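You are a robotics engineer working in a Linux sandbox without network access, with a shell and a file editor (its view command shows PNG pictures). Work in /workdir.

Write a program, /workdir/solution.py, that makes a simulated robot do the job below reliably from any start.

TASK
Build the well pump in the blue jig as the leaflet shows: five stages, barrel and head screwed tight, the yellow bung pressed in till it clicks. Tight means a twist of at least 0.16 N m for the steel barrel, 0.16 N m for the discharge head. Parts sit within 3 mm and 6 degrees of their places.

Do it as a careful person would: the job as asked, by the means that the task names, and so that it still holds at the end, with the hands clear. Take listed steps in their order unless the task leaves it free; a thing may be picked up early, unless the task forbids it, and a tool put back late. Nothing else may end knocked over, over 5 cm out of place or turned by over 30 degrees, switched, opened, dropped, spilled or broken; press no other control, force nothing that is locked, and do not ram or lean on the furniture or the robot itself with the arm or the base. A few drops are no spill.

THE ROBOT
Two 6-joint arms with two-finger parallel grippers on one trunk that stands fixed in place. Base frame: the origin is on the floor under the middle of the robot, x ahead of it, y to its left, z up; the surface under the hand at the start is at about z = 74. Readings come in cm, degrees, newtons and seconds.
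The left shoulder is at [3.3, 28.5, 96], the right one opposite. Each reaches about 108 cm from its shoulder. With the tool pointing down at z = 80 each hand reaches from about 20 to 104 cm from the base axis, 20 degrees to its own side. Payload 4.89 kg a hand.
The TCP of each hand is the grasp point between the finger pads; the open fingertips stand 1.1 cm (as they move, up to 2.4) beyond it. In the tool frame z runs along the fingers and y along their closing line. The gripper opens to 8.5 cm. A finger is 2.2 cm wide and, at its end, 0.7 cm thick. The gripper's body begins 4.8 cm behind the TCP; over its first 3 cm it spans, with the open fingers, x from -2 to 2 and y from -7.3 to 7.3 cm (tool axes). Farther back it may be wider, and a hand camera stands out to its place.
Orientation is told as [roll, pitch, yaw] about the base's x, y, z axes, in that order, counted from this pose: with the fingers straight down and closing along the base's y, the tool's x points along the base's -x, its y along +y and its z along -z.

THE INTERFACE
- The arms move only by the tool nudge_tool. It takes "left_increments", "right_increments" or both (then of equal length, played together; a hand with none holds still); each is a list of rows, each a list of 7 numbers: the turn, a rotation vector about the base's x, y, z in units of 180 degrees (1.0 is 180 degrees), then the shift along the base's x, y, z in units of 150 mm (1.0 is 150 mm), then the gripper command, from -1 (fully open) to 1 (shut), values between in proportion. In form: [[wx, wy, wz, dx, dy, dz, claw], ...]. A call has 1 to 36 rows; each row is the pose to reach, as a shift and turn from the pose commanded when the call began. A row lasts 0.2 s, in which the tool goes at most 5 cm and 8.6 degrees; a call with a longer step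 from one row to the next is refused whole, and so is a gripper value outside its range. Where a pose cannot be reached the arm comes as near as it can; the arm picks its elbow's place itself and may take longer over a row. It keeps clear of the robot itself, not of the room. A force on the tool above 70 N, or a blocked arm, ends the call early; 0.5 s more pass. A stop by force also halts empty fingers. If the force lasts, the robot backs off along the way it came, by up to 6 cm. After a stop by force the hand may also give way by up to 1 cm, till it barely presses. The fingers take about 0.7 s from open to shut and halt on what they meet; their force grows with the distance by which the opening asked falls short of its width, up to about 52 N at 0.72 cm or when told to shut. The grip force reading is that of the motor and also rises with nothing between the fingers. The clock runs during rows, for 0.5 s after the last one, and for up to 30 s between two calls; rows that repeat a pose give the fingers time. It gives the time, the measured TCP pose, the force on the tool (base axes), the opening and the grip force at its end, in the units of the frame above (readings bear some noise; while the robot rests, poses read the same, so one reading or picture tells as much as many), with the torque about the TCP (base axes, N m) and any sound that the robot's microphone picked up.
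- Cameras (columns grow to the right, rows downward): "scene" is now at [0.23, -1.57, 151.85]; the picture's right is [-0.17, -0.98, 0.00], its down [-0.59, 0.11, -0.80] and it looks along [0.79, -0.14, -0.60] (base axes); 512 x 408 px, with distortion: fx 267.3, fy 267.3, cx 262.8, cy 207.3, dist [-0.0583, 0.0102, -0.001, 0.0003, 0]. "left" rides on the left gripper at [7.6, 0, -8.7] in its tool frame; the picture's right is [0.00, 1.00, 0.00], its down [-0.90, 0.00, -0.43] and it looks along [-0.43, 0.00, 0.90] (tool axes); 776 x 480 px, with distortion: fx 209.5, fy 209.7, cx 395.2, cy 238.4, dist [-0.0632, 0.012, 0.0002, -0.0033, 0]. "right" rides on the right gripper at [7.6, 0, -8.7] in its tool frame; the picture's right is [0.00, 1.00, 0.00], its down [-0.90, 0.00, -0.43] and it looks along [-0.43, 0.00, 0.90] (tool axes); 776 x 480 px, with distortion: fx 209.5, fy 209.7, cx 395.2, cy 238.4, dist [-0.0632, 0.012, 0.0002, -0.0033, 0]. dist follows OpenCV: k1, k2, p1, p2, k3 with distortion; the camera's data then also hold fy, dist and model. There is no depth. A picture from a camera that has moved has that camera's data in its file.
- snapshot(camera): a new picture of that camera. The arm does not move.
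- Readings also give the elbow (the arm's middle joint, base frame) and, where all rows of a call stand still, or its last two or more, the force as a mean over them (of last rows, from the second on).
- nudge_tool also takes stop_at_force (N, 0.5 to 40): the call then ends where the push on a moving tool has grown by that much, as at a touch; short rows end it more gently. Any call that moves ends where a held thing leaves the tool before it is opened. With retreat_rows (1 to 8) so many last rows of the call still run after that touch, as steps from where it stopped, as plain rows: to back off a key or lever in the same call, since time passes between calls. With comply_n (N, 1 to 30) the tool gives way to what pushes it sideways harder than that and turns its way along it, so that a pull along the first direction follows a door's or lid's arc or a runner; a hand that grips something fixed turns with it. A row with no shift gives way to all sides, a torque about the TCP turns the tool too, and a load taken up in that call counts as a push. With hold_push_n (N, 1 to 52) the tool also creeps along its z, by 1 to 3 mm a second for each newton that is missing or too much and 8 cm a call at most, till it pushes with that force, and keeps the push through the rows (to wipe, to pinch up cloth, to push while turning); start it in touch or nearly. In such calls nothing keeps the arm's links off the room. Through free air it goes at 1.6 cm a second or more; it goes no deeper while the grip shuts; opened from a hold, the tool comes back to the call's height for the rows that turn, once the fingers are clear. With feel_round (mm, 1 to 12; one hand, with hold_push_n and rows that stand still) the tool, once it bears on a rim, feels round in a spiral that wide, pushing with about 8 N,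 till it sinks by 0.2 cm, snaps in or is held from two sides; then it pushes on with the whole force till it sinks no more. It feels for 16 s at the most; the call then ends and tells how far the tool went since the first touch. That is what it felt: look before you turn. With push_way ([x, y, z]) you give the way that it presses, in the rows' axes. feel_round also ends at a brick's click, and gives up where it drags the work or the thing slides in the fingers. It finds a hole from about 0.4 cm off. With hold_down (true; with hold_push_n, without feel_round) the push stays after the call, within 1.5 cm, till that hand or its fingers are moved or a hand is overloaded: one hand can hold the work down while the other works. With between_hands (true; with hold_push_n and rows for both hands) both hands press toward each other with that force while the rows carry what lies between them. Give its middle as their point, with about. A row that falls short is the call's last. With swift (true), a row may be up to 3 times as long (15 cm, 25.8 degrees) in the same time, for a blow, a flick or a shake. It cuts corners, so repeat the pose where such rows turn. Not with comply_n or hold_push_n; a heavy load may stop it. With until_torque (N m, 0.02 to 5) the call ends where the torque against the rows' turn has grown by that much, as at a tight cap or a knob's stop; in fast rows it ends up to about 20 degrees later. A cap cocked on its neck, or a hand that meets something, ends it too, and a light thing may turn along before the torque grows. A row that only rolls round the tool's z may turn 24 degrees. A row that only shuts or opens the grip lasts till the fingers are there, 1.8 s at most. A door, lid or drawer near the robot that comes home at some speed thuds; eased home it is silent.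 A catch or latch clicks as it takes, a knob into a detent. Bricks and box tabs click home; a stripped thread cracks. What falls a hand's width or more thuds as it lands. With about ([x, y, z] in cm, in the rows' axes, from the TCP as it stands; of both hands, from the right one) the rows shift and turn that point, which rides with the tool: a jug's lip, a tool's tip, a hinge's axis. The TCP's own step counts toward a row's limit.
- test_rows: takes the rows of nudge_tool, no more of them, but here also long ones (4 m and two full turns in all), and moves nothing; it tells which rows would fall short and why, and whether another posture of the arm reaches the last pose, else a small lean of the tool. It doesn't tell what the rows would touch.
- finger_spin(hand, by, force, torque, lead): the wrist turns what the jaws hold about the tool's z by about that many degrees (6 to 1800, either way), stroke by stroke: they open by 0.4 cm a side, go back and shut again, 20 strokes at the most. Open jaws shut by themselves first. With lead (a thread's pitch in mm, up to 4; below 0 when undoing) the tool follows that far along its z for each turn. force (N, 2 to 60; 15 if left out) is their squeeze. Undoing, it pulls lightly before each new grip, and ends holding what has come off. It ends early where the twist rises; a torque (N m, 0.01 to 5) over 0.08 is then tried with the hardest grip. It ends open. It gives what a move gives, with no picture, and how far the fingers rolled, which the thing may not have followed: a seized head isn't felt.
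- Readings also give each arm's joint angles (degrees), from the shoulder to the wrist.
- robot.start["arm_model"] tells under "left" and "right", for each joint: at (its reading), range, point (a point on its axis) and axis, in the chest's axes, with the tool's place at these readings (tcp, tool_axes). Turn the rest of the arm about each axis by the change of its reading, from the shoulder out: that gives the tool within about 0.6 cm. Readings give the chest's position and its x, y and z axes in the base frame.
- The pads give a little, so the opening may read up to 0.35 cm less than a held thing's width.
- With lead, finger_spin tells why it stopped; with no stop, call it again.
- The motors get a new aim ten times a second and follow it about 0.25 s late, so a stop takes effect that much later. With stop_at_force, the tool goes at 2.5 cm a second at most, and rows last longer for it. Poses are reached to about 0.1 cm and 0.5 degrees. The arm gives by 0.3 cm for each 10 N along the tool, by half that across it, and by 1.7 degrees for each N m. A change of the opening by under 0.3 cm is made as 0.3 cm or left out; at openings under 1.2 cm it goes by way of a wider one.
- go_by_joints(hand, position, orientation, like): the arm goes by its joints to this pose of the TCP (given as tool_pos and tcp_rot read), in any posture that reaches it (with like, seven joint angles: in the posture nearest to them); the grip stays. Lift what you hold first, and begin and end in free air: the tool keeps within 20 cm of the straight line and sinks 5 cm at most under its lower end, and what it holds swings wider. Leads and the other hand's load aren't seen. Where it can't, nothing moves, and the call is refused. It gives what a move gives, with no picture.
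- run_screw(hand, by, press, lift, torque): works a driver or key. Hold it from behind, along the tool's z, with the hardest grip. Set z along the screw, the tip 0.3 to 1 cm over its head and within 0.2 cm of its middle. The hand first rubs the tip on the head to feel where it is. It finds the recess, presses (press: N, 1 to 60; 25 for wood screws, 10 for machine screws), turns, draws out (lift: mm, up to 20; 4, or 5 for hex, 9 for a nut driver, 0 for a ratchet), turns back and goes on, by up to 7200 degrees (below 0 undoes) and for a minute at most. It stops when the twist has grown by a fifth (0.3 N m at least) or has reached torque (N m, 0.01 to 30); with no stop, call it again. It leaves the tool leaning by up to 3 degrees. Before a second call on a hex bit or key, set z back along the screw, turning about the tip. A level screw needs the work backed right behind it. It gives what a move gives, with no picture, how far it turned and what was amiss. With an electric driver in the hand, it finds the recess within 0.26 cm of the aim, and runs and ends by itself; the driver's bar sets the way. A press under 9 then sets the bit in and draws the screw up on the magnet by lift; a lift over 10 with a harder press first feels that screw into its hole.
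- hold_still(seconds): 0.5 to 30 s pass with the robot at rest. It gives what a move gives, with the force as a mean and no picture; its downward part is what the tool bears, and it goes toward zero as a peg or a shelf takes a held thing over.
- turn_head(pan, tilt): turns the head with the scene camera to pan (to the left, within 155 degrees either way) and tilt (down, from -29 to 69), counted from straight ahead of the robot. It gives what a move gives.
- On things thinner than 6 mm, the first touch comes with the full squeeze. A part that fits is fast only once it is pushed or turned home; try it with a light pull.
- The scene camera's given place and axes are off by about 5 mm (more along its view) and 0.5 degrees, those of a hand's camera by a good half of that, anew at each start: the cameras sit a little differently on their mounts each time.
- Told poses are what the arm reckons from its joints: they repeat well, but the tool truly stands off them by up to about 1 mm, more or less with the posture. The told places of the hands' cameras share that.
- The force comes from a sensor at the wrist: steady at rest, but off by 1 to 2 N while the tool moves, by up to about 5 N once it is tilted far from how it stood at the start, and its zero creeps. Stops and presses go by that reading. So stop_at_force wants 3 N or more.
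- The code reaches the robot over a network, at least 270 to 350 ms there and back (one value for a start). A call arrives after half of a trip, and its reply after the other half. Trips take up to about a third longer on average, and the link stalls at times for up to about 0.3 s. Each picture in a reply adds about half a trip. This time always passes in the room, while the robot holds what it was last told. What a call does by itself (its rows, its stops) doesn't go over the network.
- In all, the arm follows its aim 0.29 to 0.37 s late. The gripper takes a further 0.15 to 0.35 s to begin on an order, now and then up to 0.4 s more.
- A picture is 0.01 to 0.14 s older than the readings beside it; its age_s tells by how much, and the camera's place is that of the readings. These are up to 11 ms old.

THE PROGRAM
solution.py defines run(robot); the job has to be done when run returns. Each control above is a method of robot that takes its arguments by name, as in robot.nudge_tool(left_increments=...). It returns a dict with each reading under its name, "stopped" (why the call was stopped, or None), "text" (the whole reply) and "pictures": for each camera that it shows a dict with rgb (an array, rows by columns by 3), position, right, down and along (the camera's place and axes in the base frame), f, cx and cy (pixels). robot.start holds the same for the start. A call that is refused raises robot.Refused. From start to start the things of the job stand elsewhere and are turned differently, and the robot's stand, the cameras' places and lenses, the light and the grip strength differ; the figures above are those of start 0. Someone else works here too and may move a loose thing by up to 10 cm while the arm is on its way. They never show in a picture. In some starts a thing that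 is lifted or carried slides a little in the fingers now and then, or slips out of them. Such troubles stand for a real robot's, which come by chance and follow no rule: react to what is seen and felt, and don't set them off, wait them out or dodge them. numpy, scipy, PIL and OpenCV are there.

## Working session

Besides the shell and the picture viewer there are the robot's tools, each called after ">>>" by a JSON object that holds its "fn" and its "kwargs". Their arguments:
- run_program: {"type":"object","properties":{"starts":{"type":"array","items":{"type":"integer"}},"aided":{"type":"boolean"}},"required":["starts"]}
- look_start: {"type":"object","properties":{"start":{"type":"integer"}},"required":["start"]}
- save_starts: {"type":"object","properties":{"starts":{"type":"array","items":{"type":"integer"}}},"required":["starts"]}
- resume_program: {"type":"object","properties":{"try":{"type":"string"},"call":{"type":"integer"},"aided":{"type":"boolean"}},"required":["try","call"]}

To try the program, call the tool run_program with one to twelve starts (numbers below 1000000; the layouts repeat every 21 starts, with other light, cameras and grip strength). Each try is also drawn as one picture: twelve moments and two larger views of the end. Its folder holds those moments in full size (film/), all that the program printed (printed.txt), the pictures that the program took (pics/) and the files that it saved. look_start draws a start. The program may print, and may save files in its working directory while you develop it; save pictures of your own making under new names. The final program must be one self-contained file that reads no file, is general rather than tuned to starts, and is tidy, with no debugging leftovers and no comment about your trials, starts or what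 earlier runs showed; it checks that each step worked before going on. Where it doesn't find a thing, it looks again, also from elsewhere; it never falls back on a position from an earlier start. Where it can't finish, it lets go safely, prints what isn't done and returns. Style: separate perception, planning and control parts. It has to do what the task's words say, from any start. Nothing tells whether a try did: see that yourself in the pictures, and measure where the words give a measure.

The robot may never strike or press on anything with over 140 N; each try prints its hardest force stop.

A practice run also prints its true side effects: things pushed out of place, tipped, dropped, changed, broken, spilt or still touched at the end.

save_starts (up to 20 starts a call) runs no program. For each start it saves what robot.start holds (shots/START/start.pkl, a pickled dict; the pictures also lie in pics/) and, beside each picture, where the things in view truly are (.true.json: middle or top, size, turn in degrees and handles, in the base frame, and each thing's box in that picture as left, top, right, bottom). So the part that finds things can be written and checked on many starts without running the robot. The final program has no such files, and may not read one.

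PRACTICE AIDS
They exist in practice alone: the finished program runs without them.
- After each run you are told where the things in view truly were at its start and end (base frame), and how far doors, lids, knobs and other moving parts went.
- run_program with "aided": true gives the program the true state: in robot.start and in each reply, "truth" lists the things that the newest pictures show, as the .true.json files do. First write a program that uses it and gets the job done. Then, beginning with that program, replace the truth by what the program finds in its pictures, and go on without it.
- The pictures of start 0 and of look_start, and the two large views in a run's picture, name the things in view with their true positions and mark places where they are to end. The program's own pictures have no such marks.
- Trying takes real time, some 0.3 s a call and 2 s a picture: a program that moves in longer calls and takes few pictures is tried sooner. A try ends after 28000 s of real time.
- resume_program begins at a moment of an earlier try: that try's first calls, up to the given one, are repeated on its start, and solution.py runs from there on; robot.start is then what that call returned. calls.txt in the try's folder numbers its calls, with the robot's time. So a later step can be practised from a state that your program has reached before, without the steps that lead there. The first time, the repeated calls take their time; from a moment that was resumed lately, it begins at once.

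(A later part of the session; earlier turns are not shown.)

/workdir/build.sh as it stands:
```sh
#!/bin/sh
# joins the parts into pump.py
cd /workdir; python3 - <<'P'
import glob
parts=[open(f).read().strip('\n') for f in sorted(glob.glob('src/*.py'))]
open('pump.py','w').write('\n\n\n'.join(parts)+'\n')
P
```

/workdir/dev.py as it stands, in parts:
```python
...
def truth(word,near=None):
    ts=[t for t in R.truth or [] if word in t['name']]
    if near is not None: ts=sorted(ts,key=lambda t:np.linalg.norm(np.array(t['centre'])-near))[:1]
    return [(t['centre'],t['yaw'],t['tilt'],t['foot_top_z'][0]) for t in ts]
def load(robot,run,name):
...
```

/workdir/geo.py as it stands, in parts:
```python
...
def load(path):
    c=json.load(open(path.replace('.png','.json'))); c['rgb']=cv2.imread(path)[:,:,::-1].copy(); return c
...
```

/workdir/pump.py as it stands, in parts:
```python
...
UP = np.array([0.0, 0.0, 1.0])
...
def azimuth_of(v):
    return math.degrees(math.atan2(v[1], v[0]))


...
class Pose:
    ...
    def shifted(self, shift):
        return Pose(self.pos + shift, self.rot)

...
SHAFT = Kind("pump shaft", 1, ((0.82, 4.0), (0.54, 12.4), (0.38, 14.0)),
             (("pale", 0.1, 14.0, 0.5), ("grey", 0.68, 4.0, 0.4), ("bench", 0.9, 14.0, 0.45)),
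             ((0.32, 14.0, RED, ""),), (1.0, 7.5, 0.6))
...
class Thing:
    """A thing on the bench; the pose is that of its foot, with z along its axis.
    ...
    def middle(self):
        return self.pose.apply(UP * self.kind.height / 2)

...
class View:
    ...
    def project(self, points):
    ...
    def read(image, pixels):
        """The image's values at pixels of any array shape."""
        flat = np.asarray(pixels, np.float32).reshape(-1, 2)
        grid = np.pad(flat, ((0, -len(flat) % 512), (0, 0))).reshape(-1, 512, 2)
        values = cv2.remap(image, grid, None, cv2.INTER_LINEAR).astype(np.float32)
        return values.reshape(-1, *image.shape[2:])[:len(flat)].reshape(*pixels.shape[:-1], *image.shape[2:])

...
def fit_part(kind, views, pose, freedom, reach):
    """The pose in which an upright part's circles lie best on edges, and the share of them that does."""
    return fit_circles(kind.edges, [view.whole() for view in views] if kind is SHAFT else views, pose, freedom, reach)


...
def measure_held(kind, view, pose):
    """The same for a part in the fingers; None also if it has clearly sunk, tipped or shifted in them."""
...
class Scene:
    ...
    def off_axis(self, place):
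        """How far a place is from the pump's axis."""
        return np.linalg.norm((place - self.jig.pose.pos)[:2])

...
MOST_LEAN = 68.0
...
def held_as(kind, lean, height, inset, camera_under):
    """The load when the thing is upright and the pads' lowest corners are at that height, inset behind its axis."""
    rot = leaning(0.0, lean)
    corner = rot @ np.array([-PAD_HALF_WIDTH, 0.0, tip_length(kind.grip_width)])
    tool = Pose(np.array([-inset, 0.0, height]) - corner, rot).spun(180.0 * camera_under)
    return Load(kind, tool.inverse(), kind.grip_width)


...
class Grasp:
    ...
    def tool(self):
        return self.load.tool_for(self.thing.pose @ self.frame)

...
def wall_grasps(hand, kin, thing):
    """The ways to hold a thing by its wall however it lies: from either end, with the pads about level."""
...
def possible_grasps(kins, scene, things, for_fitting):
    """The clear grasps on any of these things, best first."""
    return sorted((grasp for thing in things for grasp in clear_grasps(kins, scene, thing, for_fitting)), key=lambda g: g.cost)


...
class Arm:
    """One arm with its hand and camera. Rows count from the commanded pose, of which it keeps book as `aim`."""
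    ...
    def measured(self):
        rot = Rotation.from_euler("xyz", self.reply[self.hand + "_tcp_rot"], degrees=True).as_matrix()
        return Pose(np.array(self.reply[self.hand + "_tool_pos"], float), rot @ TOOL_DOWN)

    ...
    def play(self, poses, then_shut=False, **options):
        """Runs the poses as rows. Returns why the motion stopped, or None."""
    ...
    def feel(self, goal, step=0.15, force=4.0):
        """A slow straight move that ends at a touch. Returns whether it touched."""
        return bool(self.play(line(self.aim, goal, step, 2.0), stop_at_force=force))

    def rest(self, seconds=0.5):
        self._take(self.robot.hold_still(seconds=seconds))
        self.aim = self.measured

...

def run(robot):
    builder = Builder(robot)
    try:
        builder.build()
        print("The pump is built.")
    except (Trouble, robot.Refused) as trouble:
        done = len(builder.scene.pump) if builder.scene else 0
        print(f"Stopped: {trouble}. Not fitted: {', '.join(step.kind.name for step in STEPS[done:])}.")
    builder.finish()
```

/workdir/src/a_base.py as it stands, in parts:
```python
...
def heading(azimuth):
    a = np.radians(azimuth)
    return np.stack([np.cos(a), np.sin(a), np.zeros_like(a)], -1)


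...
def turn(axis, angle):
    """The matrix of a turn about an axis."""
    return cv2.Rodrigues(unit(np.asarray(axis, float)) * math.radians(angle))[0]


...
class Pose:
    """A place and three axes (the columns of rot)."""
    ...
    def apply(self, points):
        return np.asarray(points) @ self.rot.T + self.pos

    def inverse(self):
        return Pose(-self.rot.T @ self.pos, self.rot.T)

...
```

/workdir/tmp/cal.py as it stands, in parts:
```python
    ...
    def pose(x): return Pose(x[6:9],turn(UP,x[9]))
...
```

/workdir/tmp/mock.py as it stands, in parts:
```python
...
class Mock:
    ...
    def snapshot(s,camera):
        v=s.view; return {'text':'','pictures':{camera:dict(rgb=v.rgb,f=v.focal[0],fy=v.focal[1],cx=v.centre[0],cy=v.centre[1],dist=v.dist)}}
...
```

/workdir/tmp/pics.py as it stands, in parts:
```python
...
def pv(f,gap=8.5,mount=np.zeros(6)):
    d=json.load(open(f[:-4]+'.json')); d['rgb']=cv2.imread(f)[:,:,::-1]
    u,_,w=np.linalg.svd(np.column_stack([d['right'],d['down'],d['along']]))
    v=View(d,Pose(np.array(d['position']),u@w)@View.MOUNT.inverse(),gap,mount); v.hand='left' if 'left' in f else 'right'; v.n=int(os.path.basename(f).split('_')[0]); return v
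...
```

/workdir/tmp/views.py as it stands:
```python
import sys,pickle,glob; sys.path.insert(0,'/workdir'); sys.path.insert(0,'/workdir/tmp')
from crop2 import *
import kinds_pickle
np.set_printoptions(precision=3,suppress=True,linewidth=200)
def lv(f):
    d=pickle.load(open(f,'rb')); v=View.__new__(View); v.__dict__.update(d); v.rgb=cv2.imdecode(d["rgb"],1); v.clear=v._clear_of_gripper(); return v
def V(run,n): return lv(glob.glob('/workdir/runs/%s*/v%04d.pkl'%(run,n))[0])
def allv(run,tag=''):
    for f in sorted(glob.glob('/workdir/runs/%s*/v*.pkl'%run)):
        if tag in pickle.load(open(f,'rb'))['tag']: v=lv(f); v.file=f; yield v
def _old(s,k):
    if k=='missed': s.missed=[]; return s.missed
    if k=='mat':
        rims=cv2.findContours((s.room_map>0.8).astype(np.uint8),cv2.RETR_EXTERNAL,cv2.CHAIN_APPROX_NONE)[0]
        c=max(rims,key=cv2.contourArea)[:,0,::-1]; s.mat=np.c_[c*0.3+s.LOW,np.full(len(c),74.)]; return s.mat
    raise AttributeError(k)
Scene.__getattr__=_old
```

View /workdir/runs/031_start126/film.png

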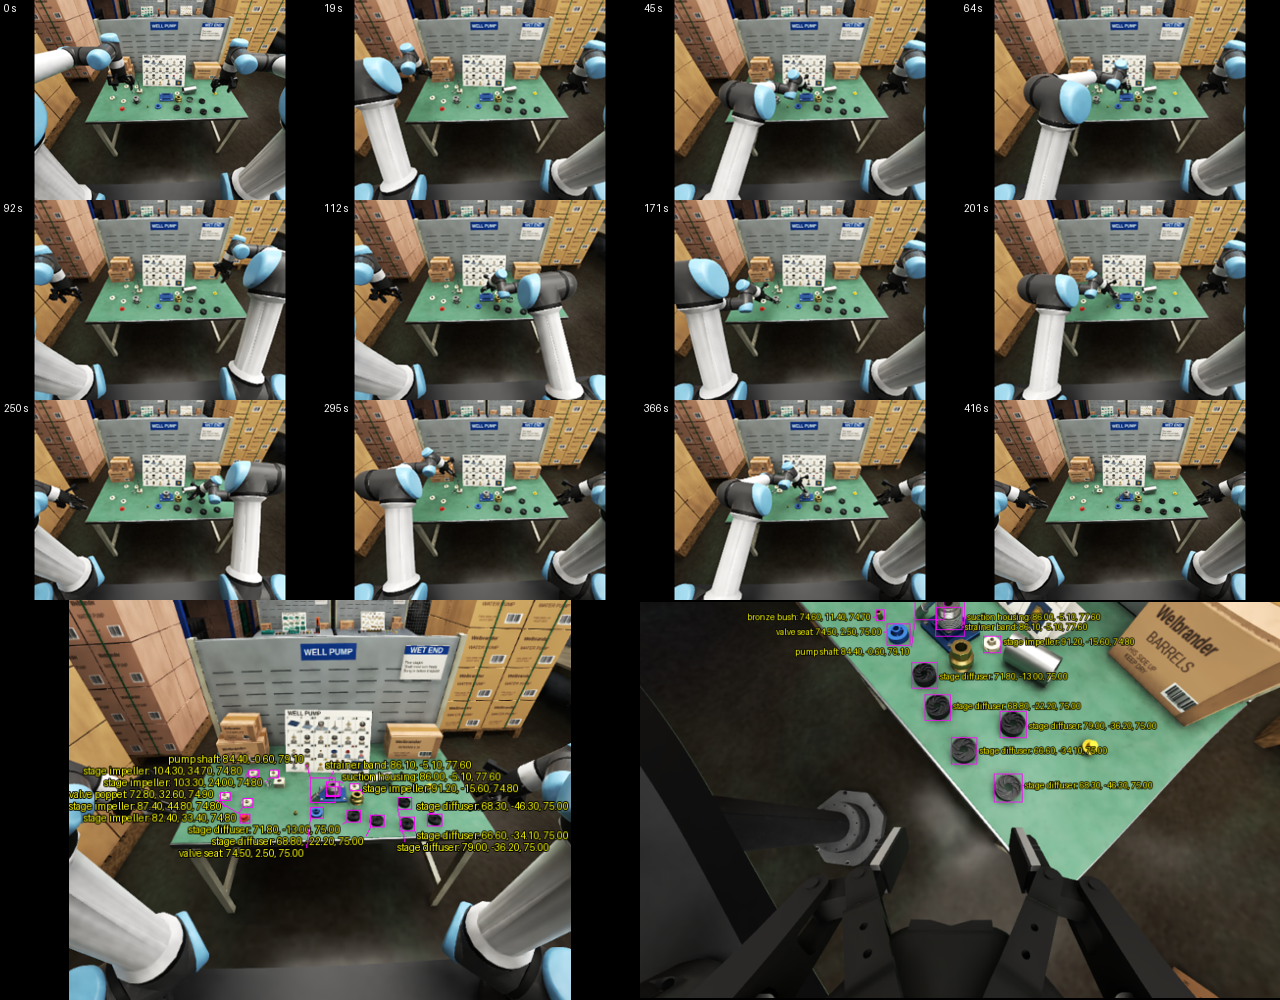

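```bash
cd /workdir; grep -h -n -B22 -A12 "RESULT 2 " runs/025_start31/log.txt | cut -c1-220; sed -n 1,139p src/a_base.py | tail -60
```

```text
131-168 t308 l grip/shut/shut_on_flats/set_gap n1 tcp [93.79 30.74 84.45] az -48 off [-0.    0.01 -0.03] F [ 0.8  0.7 -0.2] T [-0.1   0.08 -0.06] gap 3.53 0.0 
132-169 t310 l shut/shut_on_flats/move n4 tcp [93.52 30.44 84.53] az -28 off [-0.05  0.    0.05] F [ 0.5  1.4 -1.3] T [-0.19 -0.06 -0.11] gap 3.53 0.2 
133-170 t312 l grip/shut/shut_on_flats/set_gap n1 tcp [93.54 30.46 84.53] az -28 off [-0.03  0.02  0.05] F [ 1.1  1.4 -1.4] T [-0.16 -0.02 -0.12] gap 1.01 63.1 
134-172 t315 l take/grip/move n6 part [94.57 29.9  78.32] az -28 off [ 0.08 -0.04 -0.08] F [ 0.4  0.9 -3.3] T [-0.14 -0.07 -0.06] gap 1.01 62.8 
135-174 LOOK l fetch/take/grip/check_hold F [ 0.8  0.9 -2.8] T [-0.11  0.01 -0.08] gap 1.01
136-175 t321 l line_up/travel/go n12 part [81.74 14.01 78.25] az -65 off [0.01 0.02 0.05] F [ 0.8  1.  -2.5] T [-0.2   0.07 -0.07] gap 1.01 62.6 
137-176 t322 l line_up/travel/go n1 part [81.66 14.01 81.2 ] az -65 off [-0.07  0.02 -0.  ] F [ 0.2  1.3 -2.7] T [-0.22 -0.01 -0.04] gap 1.01 63.0 
138-178 LOOK l do/fit/line_up/check_hold F [ 0.1  1.5 -2.3] T [-0.23 -0.01 -0.04] gap 1.01
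139-179 t326 l fit/line_up/move n4 part [84.42  8.48 81.23] az -65 off [ 0.09 -0.01  0.03] F [ 0.4  0.7 -2.6] T [-0.16  0.02 -0.04] gap 1.01 62.8 
140-181 LOOK l do/fit/line_up/check_hold F [ 0.4  1.3 -2.4] T [-0.21  0.04 -0.06] gap 1.01
141-182 t329 l fit/line_up/move n4 part [86.    4.99 80.71] az -65 off [-0.07  0.08 -0.  ] F [ 0.5  1.  -2.1] T [-0.15  0.07 -0.05] gap 1.01 62.9 
142-184 LOOK l do/fit/line_up/check_hold F [ 0.9  1.  -2.2] T [-0.17  0.1  -0.08] gap 1.01
143-185 t335 l fit/low2/lower/feel n15 part [86.04  4.97 79.02] az -65 off [0.02 0.   0.02] F [ 0.3  0.7 -2.3] T [-0.14  0.02 -0.04] gap 1.01 62.6 
144-186 t337 l fit/low2/lower/feel n6 part [86.05  4.98 77.27] az -65 off [ 0.04  0.03 -0.02] F [ 0.4  0.2 -1.5] T [-0.16  0.08 -0.07] gap 1.01 62.8 
145-187 t341 l fit/low2/lower/feel n14 part [86.06  4.92 76.2 ] az -65 off [ 0.04 -0.03  0.48] F [0.5 1.2 0.1] T [-0.16  0.04 -0.04] gap 1.01 62.7 STOP row 13 
146-188 t343 l low2/lower/push/feel n7 part [86.06  4.92 76.2 ] az -65 off [0.   0.   0.82] F [1.  1.2 0.1] T [-0.21  0.   -0.05] gap 1.01 62.9 STOP row 6 (
147-LEFT 2 -0.00
148-189 t345 l rel2/release/let_go/set_gap n1 tcp [85.57  5.95 86.32] az -65 off [-0.01  0.    0.  ] F [ 0.6  1.8 -0.1] T [-0.23  0.06 -0.08] gap 3.53 0.0 
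149-190 t346 l rel2/release/move n1 tcp [85.57  5.97 87.31] az -65 off [-0.01  0.02 -0.01] F [ 0.8  0.5 -0.1] T [-0.08  0.1  -0.05] gap 3.53 0.0 
150-192 LOOK l do2/do/rel2/release F [ 0.8  0.7 -0.3] T [-0.11  0.09 -0.07] gap 3.53
151-193 t350 l rel2/release/move n6 tcp [82.15 13.21 87.31] az -65 off [0.01 0.02 0.  ] F [ 0.9  1.  -0.7] T [-0.17  0.07 -0.09] gap 3.53 0.1 
152-195 LOOK l do2/do/rel2/release F [ 1.   0.8 -0.6] T [-0.14  0.09 -0.09] gap 3.53
153:RESULT 2 pump shaft left part [86.06  4.92 76.2 ] True []
154-DONE 2 real 51 s
155-STATE b3 195
156-196 t356 l inspect/travel/go n5 tcp [68.46 21.57 84.61] az -60 off [-0.05  0.07  0.01] F [ 1.2  1.3 -0.7] T [-0.2   0.11 -0.12] gap 5.93 0.1 
157-198 LOOK l fetch/take/inspect/sight F [ 1.2  0.8 -0.7] T [-0.16  0.1  -0.1 ] gap 5.93
158-199 t360 l grip/travel/go n2 tcp [69.73 19.4  79.02] az -60 off [-0.03 -0.04  0.04] F [ 1.   1.2 -0.7] T [-0.21  0.09 -0.11] gap 5.93 0.1 
159-201 LOOK l fetch/take/grip/sight F [ 0.7  0.9 -0.2] T [-0.12  0.07 -0.07] gap 5.93
160-202 t363 l take/grip/move n1 tcp [69.74 19.41 79.05] az -60 off [-0.03 -0.01  0.07] F [ 0.5  1.  -0.1] T [-0.14  0.04 -0.07] gap 5.93 0.1 
161-203 t366 l fetch/take/grip/feel n7 tcp [69.75 19.4  76.57] az -60 off [-0.02 -0.02  0.07] F [ 0.9  1.1 -0.2] T [-0.16  0.09 -0.08] gap 5.93 0.0 
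162-204 t368 l take/grip/shut/set_gap n1 tcp [69.75 19.41 76.57] az -59 off [-0.02 -0.01  0.07] F [ 0.7  1.2 -0.8] T [-0.2   0.04 -0.08] gap 4.39 62.5 
163-206 t371 l take/grip/move n4 part [70.06 18.95 76.47] az -59 off [ 0.01  0.   -0.03] F [ 0.3  0.8 -1.2] T [-0.18 -0.01 -0.04] gap 4.39 61.8 
164-208 LOOK l fetch/take/grip/check_hold F [ 0.6  0.6 -1. ] T [-0.14  0.03 -0.04] gap 4.39
165-209 t376 l line_up/travel/go n9 part [81.51 13.83 78.18] az -63 off [ 0.   -0.01 -0.02] F [ 1.1  0.7 -0.7] T [-0.12  0.12 -0.09] gap 4.39 61.9 

def leaning(azimuth, lean):
    """Tool axes: fingers down, leaning so that they point toward the azimuth, camera on top."""
    return turn(UP, azimuth) @ turn([0, 1, 0], -lean) @ turn(UP, 180) @ TOOL_DOWN


@dataclass(frozen=True)
class Pose:
    """A place and three axes (the columns of rot)."""
    pos: np.ndarray
    rot: np.ndarray = field(default_factory=lambda: np.eye(3))

    def __matmul__(self, other):
        return Pose(self.apply(other.pos), self.rot @ other.rot)

    def apply(self, points):
        return np.asarray(points) @ self.rot.T + self.pos

    def inverse(self):
        return Pose(-self.rot.T @ self.pos, self.rot.T)

    def shifted(self, shift):
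        return Pose(self.pos + shift, self.rot)

    def turned(self, rot, about):
        return Pose(about + rot @ (self.pos - about), rot @ self.rot)

    def spun(self, angle):
        """The pose turned about its own z."""
        return Pose(self.pos, self.rot @ turn(UP, angle))

    @property
    def axis(self):
        return self.rot[:, 2]

    @property
    def yaw(self):
        return azimuth_of(self.rot[:, 0])

    @property
    def tilt(self):
        return math.degrees(math.acos(np.clip(self.axis[2], -1, 1)))


def line(start, goal, step=3.0, swing=7.0):
    """Evenly spaced poses from the start, which is left out, to the goal."""
    shift, spin = goal.pos - start.pos, turn_vector(goal.rot @ start.rot.T)
    count = max(1, math.ceil(max(np.linalg.norm(shift) / step, np.linalg.norm(spin) / swing)))
    return [Pose(start.pos + shift * k / count, from_turn_vector(spin * k / count) @ start.rot)
            for k in range(1, count + 1)]


def upright(place, yaw=0.0):
    return Pose(np.asarray(place, float), turn(UP, yaw))


def on_side(middle, azimuth, length):
    """The pose of a round thing that lies with its top toward the azimuth; its x points down."""
    axis = heading(azimuth)
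    return Pose(middle - axis * length / 2, np.column_stack([-UP, cross(axis, -UP), axis]))
```

```bash
cd /workdir; cat mkdev.sh; cat > solution.py <<'P'
import sys; sys.path.insert(0,'/workdir')
exec(open('/workdir/pump.py').read().replace('def run(robot):','def run0(robot):'))
np.set_printoptions(precision=2,suppress=True,linewidth=200)
def run(robot):
    arm=Arm(robot,'left'); arm.claw=1.0
    def show(tag):
        r=robot.snapshot(camera='left'); s=robot.snapshot(camera='scene')
        ts=[t for t in (r.get('truth') or [])+(s.get('truth') or []) if 'shaft' in t['name'] or 'housing' in t['name']]
        print(tag,'tcp',arm.measured.pos,'az %.1f'%azimuth_of(arm.measured.axis),'F',arm.force,'T',arm.torque,'gap',arm.gap,{t['name']:(t['centre'],t['tilt'],t['yaw'],t['foot_top_z']) for t in ts})
    arm.rest(); show('start')
    for d,p in ((1.7,0.12),(1.75,0.3),(1.6,0.12)):
        hit=arm.feel(arm.aim.shifted(-UP*d),p); show('feel %s'%hit)
        if hit: break
    arm.feel(arm.aim.shifted(-UP*1.5),0.12,8.0); show('push')
    arm.play([arm.aim]*3,hold_push_n=10.0,push_way=[0,0,-1],feel_round=3); print(arm.reply['text'][-500:]); arm.rest(); show('round')
P
```

```text
#!/bin/sh
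# solution.py = the program with the development hooks and the run() given on stdin, in one file
cd /workdir; ./build.sh
{ cat pump.py; cat <<'Q'

import sys,types,copyreg
pump=types.ModuleType('pump'); pump.__dict__.update(globals()); sys.modules['pump']=pump
for _v in list(globals().values()):
    if isinstance(_v,type) and _v.__module__==Pose.__module__ and _v is not Pose: _v.__module__='pump'
Pose.__module__='pump'
def by_name(n): return [k for k in vars(pump).values() if isinstance(k,Kind) and k.name==n][0]
by_name.__module__='kinds_pickle'; sys.modules['kinds_pickle']=types.ModuleType('kinds_pickle'); sys.modules['kinds_pickle'].by_name=by_name
copyreg.pickle(Kind,lambda k:(by_name,(k.name,)))
Q
grep -v "^import pump,kinds_pickle\|^from pump import\|^sys.path.insert" dev.py; cat; } > solution.py
```

>>> {"fn": "resume_program", "kwargs": {"try": "031_start126", "call": 189, "aided": true}}

```text
start 126: the program ran to its end; ended at 374 s after 19 calls; force stops 0; side effects: wp shaft is still touched; picture: runs/032_start126/film.png
truly, at the start (base frame, cm): suction housing middle [81.4, 21.5, 76.6], turned -124.0 degrees; strainer band middle [81.3, -25.9, 75.0], turned 156.0 degrees; pump shaft middle [94.5, 20.0, 81.4], turned -90.0 degrees; stage impeller middle [103.3, 24.0, 74.8], turned 178.0 degrees; stage diffuser middle [71.8, -13.0, 75.0], turned 26.0 degrees; stage impeller middle [87.4, 44.8, 74.8], turned -8.0 degrees; stage diffuser middle [66.6, -34.1, 75.0], turned -56.0 degrees; stage impeller middle [82.4, 33.4, 74.8], turned -172.0 degrees; stage diffuser middle [68.3, -46.3, 75.0], turned -163.0 degrees; stage impeller middle [91.2, -15.6, 74.8], turned 88.0 degrees; stage diffuser middle [68.8, -22.2, 75.0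], turned -116.0 degrees; stage impeller middle [104.3, 34.7, 74.8], turned -39.0 degrees; stage diffuser middle [79.0, -36.2, 75.0], turned -157.0 degrees; bronze bush middle [74.6, 11.4, 74.7], turned 11.0 degrees; valve seat middle [74.5, 2.5, 75.0], turned -2.0 degrees; valve poppet middle [72.8, 32.6, 74.9], turned -143.0 degrees
truly, at the end (base frame, cm): suction housing middle [86.0, -5.1, 77.6], turned -90.0 degrees; strainer band middle [86.1, -5.1, 77.6], turned 168.0 degrees; pump shaft middle [84.6, -0.8, 79.2], turned -139.0 degrees; stage impeller middle [103.3, 24.0, 74.8], turned 178.0 degrees; stage diffuser middle [71.8, -13.0, 75.0], turned 26.0 degrees; stage diffuser middle [66.6, -34.1, 75.0], turned -56.0 degrees; stage diffuser middle [68.3, -46.3, 75.0], turned -163.0 degrees; stage impeller middle [91.2, -15.6, 74.8], turned 88.0 degrees; stage diffuser middle [68.8, -22.2, 75.0], turned -116.0 degrees; stage diffuser middle [79.0, -36.2, 75.0], turned -157.0 degrees; bronze bush middle [74.6, 11.4, 74.7], turned 11.0 degrees; valve seat middle [74.5, 2.5, 75.0], turned -2.0 degrees; valve spring middle [94.7, 25.7, 74.8], turned -82.0 degrees; steel barrel middle [93.1, -27.1, 77.0], turned 104.0 degrees; discharge head middle [81.3, -15.4, 76.2], turned 90.0 degrees; transit bung middle [89.1, -51.3, 75.0], turned -36.0 degrees
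start tcp [85.6  -3.5  90.79] az -70.6 F [-1.  -1.7 -2.6] T [ 0.12 -0.15  0.06] gap 0.99 {'suction housing': ([86.0, -5.1, 77.6], 0, -90.0, [75.0, 80.2]), 'pump shaft': ([85.5, -3.2, 85.2], 21, -132.0, [78.1, 92.2])}
feel False tcp [85.56 -3.43 89.1 ] az -70.6 F [-1.6 -0.2 -1.7] T [ 0.31 -0.12  0.1 ] gap 0.99 {'suction housing': ([86.0, -5.1, 77.6], 0, -90.0, [75.0, 80.3]), 'pump shaft': ([85.3, -2.9, 83.6], 24, -132.0, [76.6, 90.6])}
feel False tcp [85.53 -3.39 87.37] az -70.5 F [-1.1  0.  -0.6] T [ 0.34 -0.13  0.07] gap 0.99 {'suction housing': ([86.0, -5.1, 77.6], 0, -90.0, [75.0, 80.3]), 'pump shaft': ([85.3, -2.8, 81.9], 26, -133.0, [75.0, 88.8])}
feel True tcp [85.53 -3.41 87.  ] az -70.7 F [-1.  -1.3 -0.7] T [ 0.29 -0.14  0.06] gap 0.99 {'suction housing': ([86.0, -5.1, 77.6], 0, -90.0, [75.0, 80.2]), 'pump shaft': ([85.3, -2.7, 81.6], 27, -133.0, [74.8, 88.5])}
push tcp [85.55 -3.5  86.89] az -70.8 F [-0.8 -1.3 -2.4] T [ 0.11 -0.09  0.04] gap 0.99 {'suction housing': ([86.0, -5.1, 77.6], 0, -90.0, [75.0, 80.3]), 'pump shaft': ([85.3, -2.7, 81.6], 29, -133.0, [74.8, 88.4])}
grasp_force: 0.2
right_joint angles: [-40.5, -2.8, 0.0, 124.5, 121.3, 55.0, 89.3]
right_elbow: [4.9, -40.12, 138.4]
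left joints allow a turn about the tool's z of: [300.0, -40.0]
the left tool went since the first touch: [-0.29, 0.61, -3.19]
chest position: [0.0, 0.0, 95.99]
chest axes: [[1.0, 0.0, 0.0001], [0.0, 1.0, 0.0], [-0.0001, 0.0, 1.0]]
head pan, tilt: [-2.1, 43.1]
stopped in row 3 (left hand): it sank and bears again, or is held from two sides; the commanded pose is now the measured one
round tcp [85.3  -2.89 83.7 ] az -67.9 F [-0.7 -1.2 -0.7] T [ 0.23 -0.09  0.03] gap 0.99 {'suction housing': ([86.0, -5.1, 77.6], 0, -90.0, [75.0, 80.2]), 'pump shaft': ([84.6, -0.8, 79.2], 50, -139.0, [73.6, 84.8])}
```

```bash
cd /workdir; cp pump.py solution.py; ls runs/032_start126 runs/032_start126/pics; cat runs/032_start126/calls.txt | tail -22 | tr '\n' ';'; sed -n 1,94p src/b_shapes.py
```

```text
runs/032_start126:
calls.txt
film
film.png
pics
printed.txt
solution.py

runs/032_start126/pics:
223_left.json
223_left.png
225_left.json
225_left.png
226_scene.json
226_scene.png
228_left.json
228_left.png
229_scene.json
229_scene.png
231_left.json
231_left.png
232_scene.json
232_scene.png
234_left.json
234_left.png
235_scene.json
235_scene.png
237_left.json
237_left.png
238_scene.json
238_scene.png
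241_left.json
241_left.png
242_scene.json
242_scene.png
187 338.1 s nudge_tool;188 339.4 s hold_still;189 339.8 s snapshot;190 341.3 s hold_still;191 341.6 s snapshot;192 342.1 s snapshot;193 346.2 s nudge_tool;194 346.6 s snapshot;195 347.1 s snapshot;196 349.4 s nudge_tool;197 349.7 s snapshot;198 350.2 s snapshot;199 352.6 s nudge_tool;200 352.9 s snapshot;201 353.5 s snapshot;202 355.9 s nudge_tool;203 356.3 s snapshot;204 356.8 s snapshot;205 371.5 s nudge_tool;206 372.9 s hold_still;207 373.2 s snapshot;208 373.7 s snapshot;# ======================================================================================
# Shapes of the gripper and of the work
# ======================================================================================

BENCH = 74.0
PAD_HALF_WIDTH = 1.1


def tip_length(gap):
    """How far the fingertips stand beyond the TCP at this opening."""
    return float(np.interp(gap, [0, 1.5, 3.3, 4.4, 5.5, 6.0, 7.0, 8.5], [2.36, 2.38, 2.27, 2.14, 1.95, 1.84, 1.54, 1.03]))


def slab(half_width, section):
    """Corners of a solid that has this (y, z) section and reaches half_width to either side in x."""
    return np.array([[side * half_width, y, z] for side in (-1, 1) for y, z in section])


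def gripper_solids(gap):
    """Convex solids, by their corners in tool axes, that cover the fingers and the palm."""
    pad, tip = gap / 2, tip_length(gap)
    solids = [slab(2.0, [(-2.4, -4.8), (2.4, -4.8), (4.2, -7.5), (4.2, -9.0), (-4.2, -9.0), (-4.2, -7.5)])]
    for mirror in ([1, 1, 1], [1, -1, 1]):
        solids.append(slab(PAD_HALF_WIDTH, [(pad, tip), (pad + 0.75, tip), (pad + 1.4, tip - 3.9), (pad, tip - 3.9)]) * mirror)
        solids.append(slab(1.95, [(pad + 0.2, tip - 3.9), (pad + 2.9, tip - 3.9), (7.3, -9.0), (0.5, -8.0)]) * mirror)
    return solids


def pads(gap):
    return gripper_solids(gap)[1::2]


def block(low, high):
    return np.array([[x, y, z] for x in (low[0], high[0]) for y in (low[1], high[1]) for z in (low[2], high[2])])


WRIST_SOLIDS = [np.vstack([block((6.6, -1.5, -11.8), (10.0, 1.5, -8.4)), block((3.0, -1.5, -14.0), (5.0, 1.5, -11.5))]),
                block((-5.5, -3.0, -13.0), (0.0, 3.0, -9.0)),
                np.vstack([heading(np.arange(0, 360, 45.0)) * 4.3 + UP * z for z in (-10.3, -17.0)])]


def hand_points(gap):
    """Points all over the hand, in tool axes."""
    return np.vstack([np.linspace(a, b, 9) for solid in gripper_solids(gap) + WRIST_SOLIDS
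                      for a, b in itertools.combinations(solid, 2)])


def rectangle(half_x, half_y, height):
    return np.array([[half_x, half_y, height], [-half_x, half_y, height],
                     [-half_x, -half_y, height], [half_x, -half_y, height]])


def cylinder_points(radius, height):
    ring = heading(np.linspace(0, 360, int(8 + 8 * radius), endpoint=False)) * radius
    walls = [ring + UP * z for z in np.linspace(0, height, int(height / 1.2) + 2)]
    return np.vstack(walls + [ring[::2] / 2 + UP * height])


RED, GREEN, BLUE, GREY = np.eye(4)
JIG_PLATE, JIG_FLOOR, JIG_POCKET, JIG_WALL = (5.13, 6.15), 0.8, 2.93, 1.0
POCKET_FLOOR, POCKET_DEPTH = BENCH + 1.0, 1.0
FOOT_HALF, FOOT_HEIGHT = 2.83, 1.0
HEAD_HALF = 2.25
BRONZE = ("brass", "grey", "black")


@dataclass(frozen=True, eq=False)
class Kind:
    """A round part, standing upright; heights count from its foot.

    profile: (radius, height of its top) of the cylinders that it is stacked from; bore: the radius of a wide hole.
    cues: rings (colour class, radius, height, least share) by which it is found.
    edges: circles (radius, height, colour mix that falls outward, side) by which it is measured;
    a side of "far" or "near" keeps only the arc that is on the silhouette.
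    grip: the fingers' opening on it, the height of the pads' lowest corners and how far these stay behind its axis.
    flats: the angle between the faces that the pads lie on, or zero where they take a round wall.
    lean: how far the fingers lean from upright when they hold it. colours: the colour classes that it shows.
    """
    name: str
    count: int
    profile: tuple
    cues: tuple = ()
    edges: tuple = ()
    grip: tuple = (0.0, 0.0, 0.0)
    bore: float = 0.0
    flats: float = 0.0
    lean: float = 35.0
    colours: tuple = ("grey", "black")

    @cached_property
    def radius(self):
        return max(radius for radius, _ in self.profile)

    @property
```

```bash
cd /workdir/tmp; cat > t86.py <<'P'
from pics import *
ims=[]
v=pv('/workdir/runs/032_start126/pics/225_left.png',1.0)
ims.append(cv2.resize(v.rgb[80:480,250:550,::-1],(600,800),interpolation=cv2.INTER_CUBIC))
for n in (174,178,184):
    v=V('025_start31',n); ims.append(cv2.resize(v.rgb[80:480,250:550,::-1],(600,800),interpolation=cv2.INTER_CUBIC))
cv2.imwrite('a.png',cv2.resize(np.hstack(ims),None,fx=0.75,fy=0.75,interpolation=cv2.INTER_AREA))
P
python3 t86.py
```

```text
(no output)
```

View /workdir/tmp/a.png

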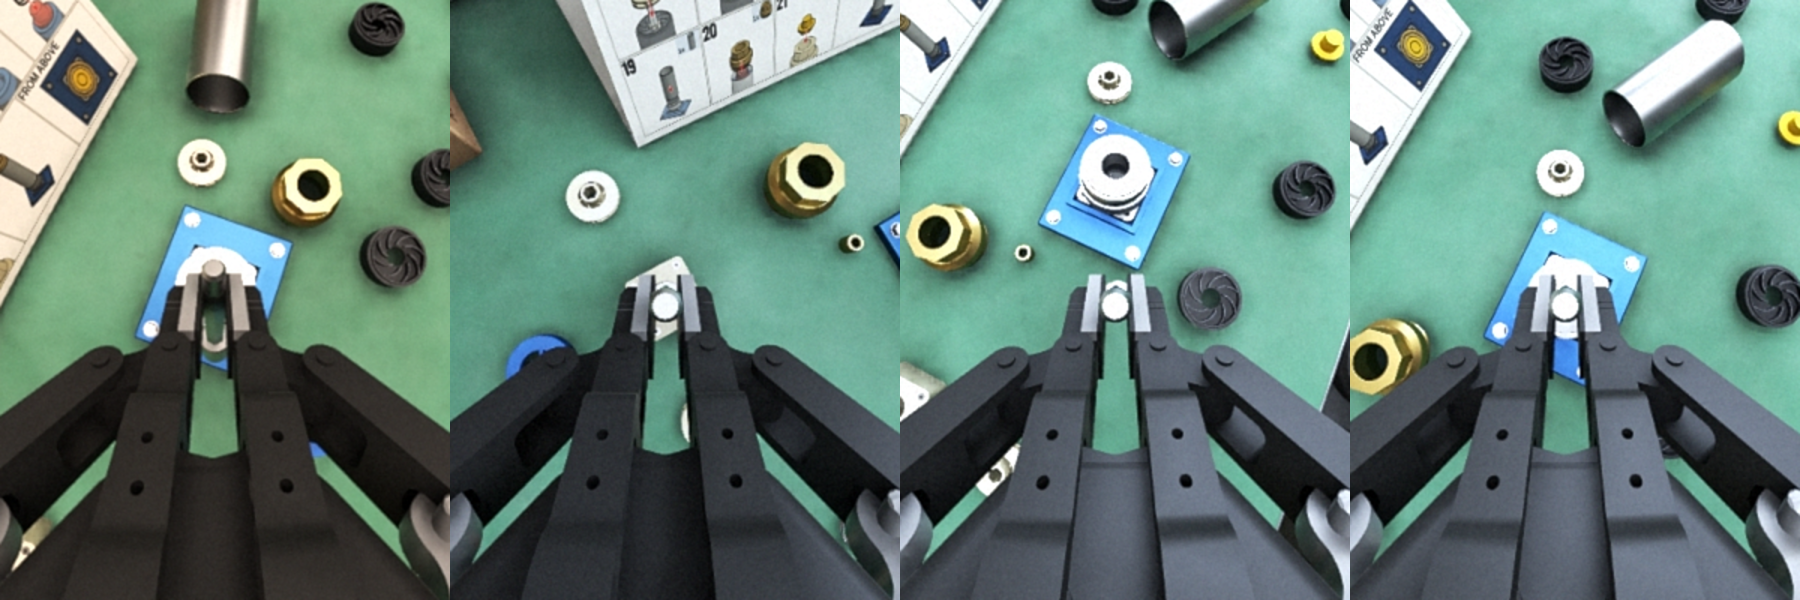

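```bash
cd /workdir/tmp; cat > t87.py <<'P'
from pics import *
views=[]
for d in sorted(glob.glob('/workdir/runs/02[135]_*')):
    for f in sorted(glob.glob(d+'/v*.pkl'))[30:110]:
        raw=pickle.load(open(f,'rb'))
        if raw.get('load') and raw['load'].kind.name==SHAFT.name and 'check_hold' in raw['tag']: views.append(f)
pickle.dump(views,open('shaft_views.pkl','wb')); print(len(views))
def sunk(v,pose,d):
    top=pose.apply(UP*14); low=pose.apply(UP*(14-d)); a,b=v.project(top),v.project(low)
    k=np.linalg.norm(top-v.camera.pos)/np.linalg.norm(low-v.camera.pos)
    w=copy.copy(v); w.__dict__.pop('planes',None); M=np.array([[k,0,b[0]-k*a[0]],[0,k,b[1]-k*a[1]]])
    w.rgb=cv2.GaussianBlur(cv2.warpAffine(v.rgb,M,v.rgb.shape[1::-1],flags=cv2.INTER_LINEAR),(0,0),0.01+0.5*(1-k)); return w
if __name__=='__main__':
  for d in (0,0.4,0.8,1.2,1.8,2.5,3.5):
    a=[]
    for f in views[::3]:
        v=lv(f); pose=v.tool@v.load.in_tool; w=sunk(v,pose,d)
        lev,sup=fit_part(SHAFT,[w],pose,[.5,.5,0,0,0,0],0.4); free,fs=fit_part(SHAFT,[w],pose,[.5,.5,.5,8,8,0],0.8)
        a.append((sup,fs,(pose.inverse()@free).pos[2],measure_held(SHAFT,w,pose) is None))
    a=np.array(a,float); print(d,'flagged %.2f'%a[:,3].mean(),np.percentile(a[:,:3],[0,50,100],axis=0).T.round(2).tolist())
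  v=pv('/workdir/runs/032_start126/pics/225_left.png',1.0); pose=v.tool@held_as(SHAFT,35.,7.5,0.6,False).in_tool
  for s in np.arange(-0.9,1.0,0.3):
    p=pose.shifted(heading(azimuth_of(v.tool.axis))*s); print(round(s,1),[round(fit_part(SHAFT,[v],p,f,r)[1],2) for f,r in (([.5,.5,0,0,0,0],0.4),([.5,.5,.5,8,8,0],0.8))],measure_held(SHAFT,v,p) is None)
P
python3 t87.py
```

```text
84
0 flagged 0.00 [[1.0, 1.0, 1.0], [1.0, 1.0, 1.0], [-0.18, -0.07, 0.05]]
0.4 flagged 0.00 [[0.89, 1.0, 1.0], [0.96, 1.0, 1.0], [-0.48, -0.37, -0.28]]
0.8 flagged 0.32 [[0.59, 0.94, 1.0], [1.0, 1.0, 1.0], [-0.75, -0.64, -0.56]]
1.2 flagged 0.71 [[0.52, 0.7, 1.0], [0.96, 1.0, 1.0], [-0.96, -0.86, -0.79]]
1.8 flagged 0.29 [[0.04, 0.37, 0.56], [0.33, 0.41, 1.0], [-1.13, -0.03, 0.05]]
2.5 flagged 0.11 [[0.22, 0.33, 0.44], [0.26, 0.37, 0.56], [-0.35, -0.15, 0.19]]
3.5 flagged 0.50 [[0.22, 0.31, 0.48], [0.19, 0.37, 0.48], [-0.41, 0.03, 0.38]]
-0.9 [0.52, 0.52] False
-0.6 [0.44, 0.52] False
-0.3 [0.37, 0.52] False
-0.0 [0.0, 0.0] True
0.3 [0.37, 0.7] True
0.6 [0.26, 0.3] True
0.9 [0.26, 0.26] True
```

```bash
cd /workdir/tmp; cat > t88.py <<'P'
from pics import *
b=pickle.load(open('/workdir/runs/023_start105/state_b3.pkl','rb'))[1]; s=b.scene; kins=b.cell.kins
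s.pump=s.pump[:2]; print([(t.kind.name,t.middle.round(0)) for t in s.things if s.off_axis(t.middle)<16], SHAFT.rests)
def leaning_shaft(az,tilt):
    rot=turn(UP,az)@turn([0,1,0],tilt); axis=rot[:,2]
    # touches the housing's top rim
    foot_dist=2.76+(6.0-0.82*math.sin(math.radians(tilt)))*math.tan(math.radians(tilt))+0.54/math.cos(math.radians(tilt))
    foot=s.jig.pose.pos-heading(az)*foot_dist+UP*0.82*math.sin(math.radians(tilt))
    return Thing(SHAFT,Pose(foot,rot),tumbled=True)
for tilt in (30,40,50,60):
  for az in (-70,-20,20,70,120,180,-120):
    t=leaning_shaft(az,tilt); s.things.append(t)
    n=sum(1 for h,k in kins.items() for g in wall_grasps(h,k,t)); gs=possible_grasps(kins,s,[t],False)
    print(tilt,az,t.middle.round(1),n,len(gs),sum(g.load.lean<MOST_LEAN for g in gs)); s.things.remove(t)
P
time python3 t88.py
```

```text
[('valve seat', array([74.,  3., 75.])), ('impeller', array([ 91., -16.,  75.])), ('discharge head', array([ 81., -15.,  76.]))] [0, 92]
30 -70 [84.8 -2.2 80.5] 448 90 90
30 -20 [83.  -4.  80.5] 401 68 68
30 20 [83.  -6.1 80.5] 408 73 73
30 70 [84.8 -8.  80.5] 454 76 76
30 120 [87.5 -7.8 80.5] 440 86 86
30 180 [89.  -5.1 80.5] 421 79 79
30 -120 [87.5 -2.4 80.5] 448 80 80
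40 -70 [84.7 -1.7 79.9] 276 79 79
40 -20 [82.6 -3.9 79.9] 232 71 71
40 20 [82.6 -6.3 79.9] 233 62 62
40 70 [84.7 -8.4 79.9] 279 78 78
40 120 [87.7 -8.2 79.9] 266 66 66
40 180 [89.5 -5.1 79.9] 253 47 47
40 -120 [87.7 -2.  79.9] 273 53 53
50 -70 [84.3 -0.7 79.1] 229 53 52
50 -20 [81.6 -3.5 79.1] 192 50 48
50 20 [81.6 -6.7 79.1] 186 36 36
50 70 [84.3 -9.4 79.1] 230 42 41
50 120 [88.2 -9.1 79.1] 220 43 43
50 180 [90.6 -5.1 79.1] 207 28 28
50 -120 [88.2 -1.1 79.1] 224 37 37
60 -70 [83.5  1.4 78.2] 267 76 60
60 -20 [79.4 -2.7 78.2] 230 81 60
60 20 [79.4 -7.4 78.2] 224 57 41
60 70 [ 83.5 -11.6  78.2] 268 35 29
60 120 [ 89.4 -11.1  78.2] 253 47 47
60 180 [92.9 -5.1 78.2] 232 26 26
60 -120 [89.4  0.9 78.2] 261 51 51
real	0m42.746s
user	0m42.880s
sys	0m0.048s
```

```bash
cd /workdir/runs; for f in 02[0-5]*/log.txt; do grep -E "^INJECTED (pump shaft|steel barrel)|^SEARCH [0-9]+ (pump shaft|steel barrel)" $f | sed "s#^#${f%/log.txt} #" | cut -c1-250; done | tail -50; tail -12 023_start105/solution.py
```

```text
021_start66 SEARCH 835 steel barrel r20 1s [] gone [] [([94.0, -28.0, 80.1], -141.0, 0, 74.0)]
021_start66 SEARCH 849 steel barrel r20 1s [] gone [] [([94.0, -28.0, 80.1], -141.0, 0, 74.0)]
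021_start66 SEARCH 860 steel barrel r20 1s [] gone [] [([94.0, -28.0, 80.1], -141.0, 0, 74.0)]
021_start66 SEARCH 870 steel barrel r20 1s [] gone [] [([94.0, -28.0, 80.1], -141.0, 0, 74.0)]
021_start69 INJECTED pump shaft [94.47 14.97 78.42] tilt 0
021_start69 SEARCH 180 pump shaft r20 1s [] gone [] [([94.5, 15.0, 81.4], -93.0, 0, 74.4)]
021_start69 SEARCH 234 pump shaft r20 1s [('pump shaft', [116.0, 55.1, 74.7], 92, -177, 0.36, 'T')] gone [] [([94.5, 15.0, 81.4], -93.0, 0, 74.4)]
021_start69 SEARCH 243 pump shaft r9 1s [] gone [] [([94.5, 15.0, 81.4], -93.0, 0, 74.4)]
021_start69 SEARCH 253 pump shaft r20 1s [('pump shaft', [115.7, 55.0, 74.7], 92, -3, 0.33, 'T')] gone [] [([94.5, 15.0, 81.4], -93.0, 0, 74.4)]
021_start69 SEARCH 262 pump shaft r9 1s [] gone [] [([94.5, 15.0, 81.4], -93.0, 0, 74.4)]
021_start69 SEARCH 272 pump shaft r20 1s [] gone [] [([94.5, 15.0, 81.4], -93.0, 0, 74.4)]
021_start69 SEARCH 283 pump shaft r20 1s [] gone [] [([94.5, 15.0, 81.4], -93.0, 0, 74.4)]
021_start71 INJECTED pump shaft [81.82 13.92 81.24] tilt 0
021_start71 SEARCH 194 pump shaft r20 1s [] gone [] [([82.5, 14.3, 81.0], -113.0, 0, 74.0)]
021_start71 SEARCH 247 pump shaft r20 1s [('pump shaft', [109.7, -60.0, 74.7], 92, 178, 0.53, 'T')] gone [] [([82.5, 14.3, 81.0], -113.0, 0, 74.0)]
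021_start71 SEARCH 256 pump shaft r9 1s [('pump shaft', [111.8, -60.2, 74.7], 92, 178, 0.37, 'T')] gone [] [([82.5, 14.3, 81.0], -113.0, 0, 74.0)]
021_start71 SEARCH 276 pump shaft r20 1s [('pump shaft', [109.8, -60.1, 74.7], 92, 178, 0.53, 'T')] gone [] [([82.5, 14.3, 81.0], -113.0, 0, 74.0)]
021_start71 SEARCH 287 pump shaft r9 1s [('pump shaft', [113.1, -60.2, 74.7], 92, 2, 0.36, 'T')] gone [] [([82.5, 14.3, 81.0], -113.0, 0, 74.0)]
021_start72 INJECTED pump shaft [87.52 15.33 77.82] tilt 1
021_start72 SEARCH 234 pump shaft r20 2s [('impeller', [85.3, 9.9, 74.8], 0, 114, 0.95, 'S'), ('pump shaft', [80.9, 22.6, 74.7], 92, -156, 0.43, 'T')] gone ['impeller'] [([80.9, 22.5, 74.8], 106.0, 93, 73.1)]
021_start72 SEARCH 248 pump shaft r9 1s [('pump shaft', [81.0, 22.4, 74.7], 92, -156, 0.54, 'T')] gone [] [([80.9, 22.5, 74.8], 106.0, 93, 73.1)]
021_start72 SEARCH 275 pump shaft r20 2s [] gone [] [([81.8, 20.1, 81.0], -80.0, 0, 74.0)]
021_start72 SEARCH 329 pump shaft r20 1s [('pump shaft', [113.8, 64.9, 74.7], 92, -179, 0.41, 'T')] gone [] [([81.8, 20.1, 81.0], -80.0, 0, 74.0)]
021_start72 SEARCH 338 pump shaft r9 1s [('pump shaft', [113.9, 65.0, 74.7], 92, -179, 0.33, 'T')] gone [] [([81.8, 20.1, 81.0], -80.0, 0, 74.0)]
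022_start84 SEARCH 276 pump shaft r20 0s [('pump shaft', [74.1, 46.0, 81.0], 0, 99, 0.74, 'S')] gone [] [([74.0, 46.0, 81.0], -96.0, 0, 74.0)]
022_start84 SEARCH 285 pump shaft r9 0s [('pump shaft', [74.0, 46.0, 81.0], 0, -60, 0.77, 'S')] gone [] [([74.0, 46.0, 81.0], -96.0, 0, 74.0)]
022_start84 SEARCH 358 steel barrel r20 1s [('steel barrel', [93.9, -34.0, 80.1], 0, 90, 0.75, 'S')] gone [] []
022_start84 SEARCH 367 steel barrel r9 1s [('steel barrel', [93.9, -34.0, 80.1], 0, 141, 0.86, 'S')] gone [] []
022_start85 SEARCH 252 steel barrel r20 1s [('steel barrel', [90.0, -26.1, 80.1], 0, -132, 0.71, 'S')] gone [] []
022_start85 SEARCH 261 steel barrel r9 1s [('steel barrel', [89.9, -26.1, 80.1], 0, -122, 0.8, 'S')] gone [] []
022_start86 SEARCH 275 pump shaft r20 0s [('pump shaft', [72.1, 44.1, 81.0], 0, -125, 0.58, 'S')] gone [] [([72.1, 44.1, 81.0], -98.0, 0, 74.0)]
022_start86 SEARCH 284 pump shaft r9 0s [('pump shaft', [72.1, 44.1, 81.0], 0, -137, 0.74, 'S')] gone [] [([72.1, 44.1, 81.0], -98.0, 0, 74.0)]
022_start90 SEARCH 274 pump shaft r20 0s [('pump shaft', [82.0, 15.9, 81.0], 0, 69, 0.72, 'S')] gone [] [([82.0, 15.9, 81.0], -119.0, 0, 74.0)]
022_start90 SEARCH 283 pump shaft r9 0s [('pump shaft', [82.0, 15.9, 81.0], 0, -63, 0.74, 'S')] gone [] [([82.0, 15.9, 81.0], -119.0, 0, 74.0)]
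023_start107 INJECTED pump shaft [84.82 12.19 77.05] tilt 1
023_start107 SEARCH 192 pump shaft r20 1s [('impeller', [73.5, 14.3, 74.8], 0, -151, 0.93, 'S'), ('pump shaft', [76.2, 14.0, 74.7], 92, -111, 0.56, 'T')] gone ['impeller'] [([76.2, 13.8, 74.8], 159.0, 93, 73.4)]
023_start107 SEARCH 206 pump shaft r9 1s [('pump shaft', [76.1, 13.7, 74.7], 92, -112, 0.7, 'T')] gone [] [([76.2, 13.8, 74.8], 159.0, 93, 73.4)]
023_start107 SEARCH 231 pump shaft r20 1s [('pump shaft', [84.1, 18.4, 74.7], 92, -57, 0.71, 'T')] gone [] [([84.2, 18.2, 74.8], -147.0, 93, 73.4)]
023_start107 SEARCH 242 pump shaft r9 1s [('pump shaft', [84.1, 18.2, 74.7], 92, -57, 0.7, 'T')] gone [] [([84.2, 18.2, 74.8], -147.0, 93, 73.4)]
023_start107 SEARCH 267 pump shaft r20 0s [('pump shaft', [83.9, 18.3, 81.0], 0, -53, 0.57, 'S')] gone [] [([83.9, 18.2, 81.0], -150.0, 0, 74.0)]
023_start107 SEARCH 277 pump shaft r9 0s [('pump shaft', [83.9, 18.3, 81.0], 0, -125, 0.74, 'S')] gone [] [([83.9, 18.2, 81.0], -150.0, 0, 74.0)]
023_start108 INJECTED pump shaft [82.29  9.24 81.24] tilt 0
023_start108 SEARCH 235 pump shaft r20 0s [('pump shaft', [82.7, 9.6, 81.0], 0, -50, 0.52, 'S')] gone [] [([82.7, 9.6, 81.0], -137.0, 0, 74.0)]
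023_start108 SEARCH 244 pump shaft r9 1s [] gone [] [([82.7, 9.6, 81.0], -137.0, 0, 74.0)]
023_start109 INJECTED steel barrel [ 73.67 -28.82  78.8 ] tilt 34
023_start109 SEARCH 798 steel barrel r20 1s [('steel barrel', [78.9, -19.1, 77.0], 90, -148, 0.97, 'S')] gone [] [([78.6, -18.5, 77.0], 120.0, 90, 73.3)]
023_start109 SEARCH 807 steel barrel r9 1s [('steel barrel', [78.6, -18.4, 77.0], 90, -149, 0.95, 'S')] gone [] [([78.6, -18.5, 77.0], 120.0, 90, 73.3)]
023_start110 INJECTED steel barrel [ 81.98 -49.98  75.16] tilt 0
023_start110 SEARCH 840 steel barrel r20 1s [('steel barrel', [81.7, -50.2, 80.1], 0, -161, 0.81, 'S')] gone [] []
023_start110 SEARCH 849 steel barrel r9 0s [('steel barrel', [81.7, -50.2, 80.1], 0, -153, 0.77, 'S')] gone [] []
        for step in STEPS[len(b.scene.pump):last]: b.do(step)
        print('BUILT')
    except (Trouble,R.Refused) as e:
        log(traceback.format_exc()); print('STOPPED',R.n,b.scene and len(b.scene.pump),e); save(b,'stopped')
    except Exception as e:
        log(traceback.format_exc()); print('ERROR',R.n,traceback.format_exc()[-400:]); save(b,'stopped'); return
    b.finish()
PLAN={105:{0:(2,0.5),9:(2,0.9),16:(2,0.9)},106:{1:(2,0.9),10:(2,0.9),15:(2,0.9)},107:{2:(1,0.5),13:(2,0.9),19:(2,0.9)},
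108:{2:(2,0.6),14:(2,0.9),18:(2,0.5)},109:{4:(1,0.5),17:(1,0.5),19:(3,0.5)},110:{5:(3,0.5),17:(2,0.5),16:(1,0.5)},
111:{6:(2,0.9),13:(1,0.5),18:(3,0.5)},112:{11:(2,0.9),15:(3,0.5),1:(1,0.5)},113:{12:(3,0.5),16:(3,0.5),0:(1,0.5)},114:{7:(4,0.5),14:(3,0.5),13:(3,0.5)}}
def run(robot):
    b=Builder(hook(robot)); inject(PLAN[start_number()]); go(b)
```

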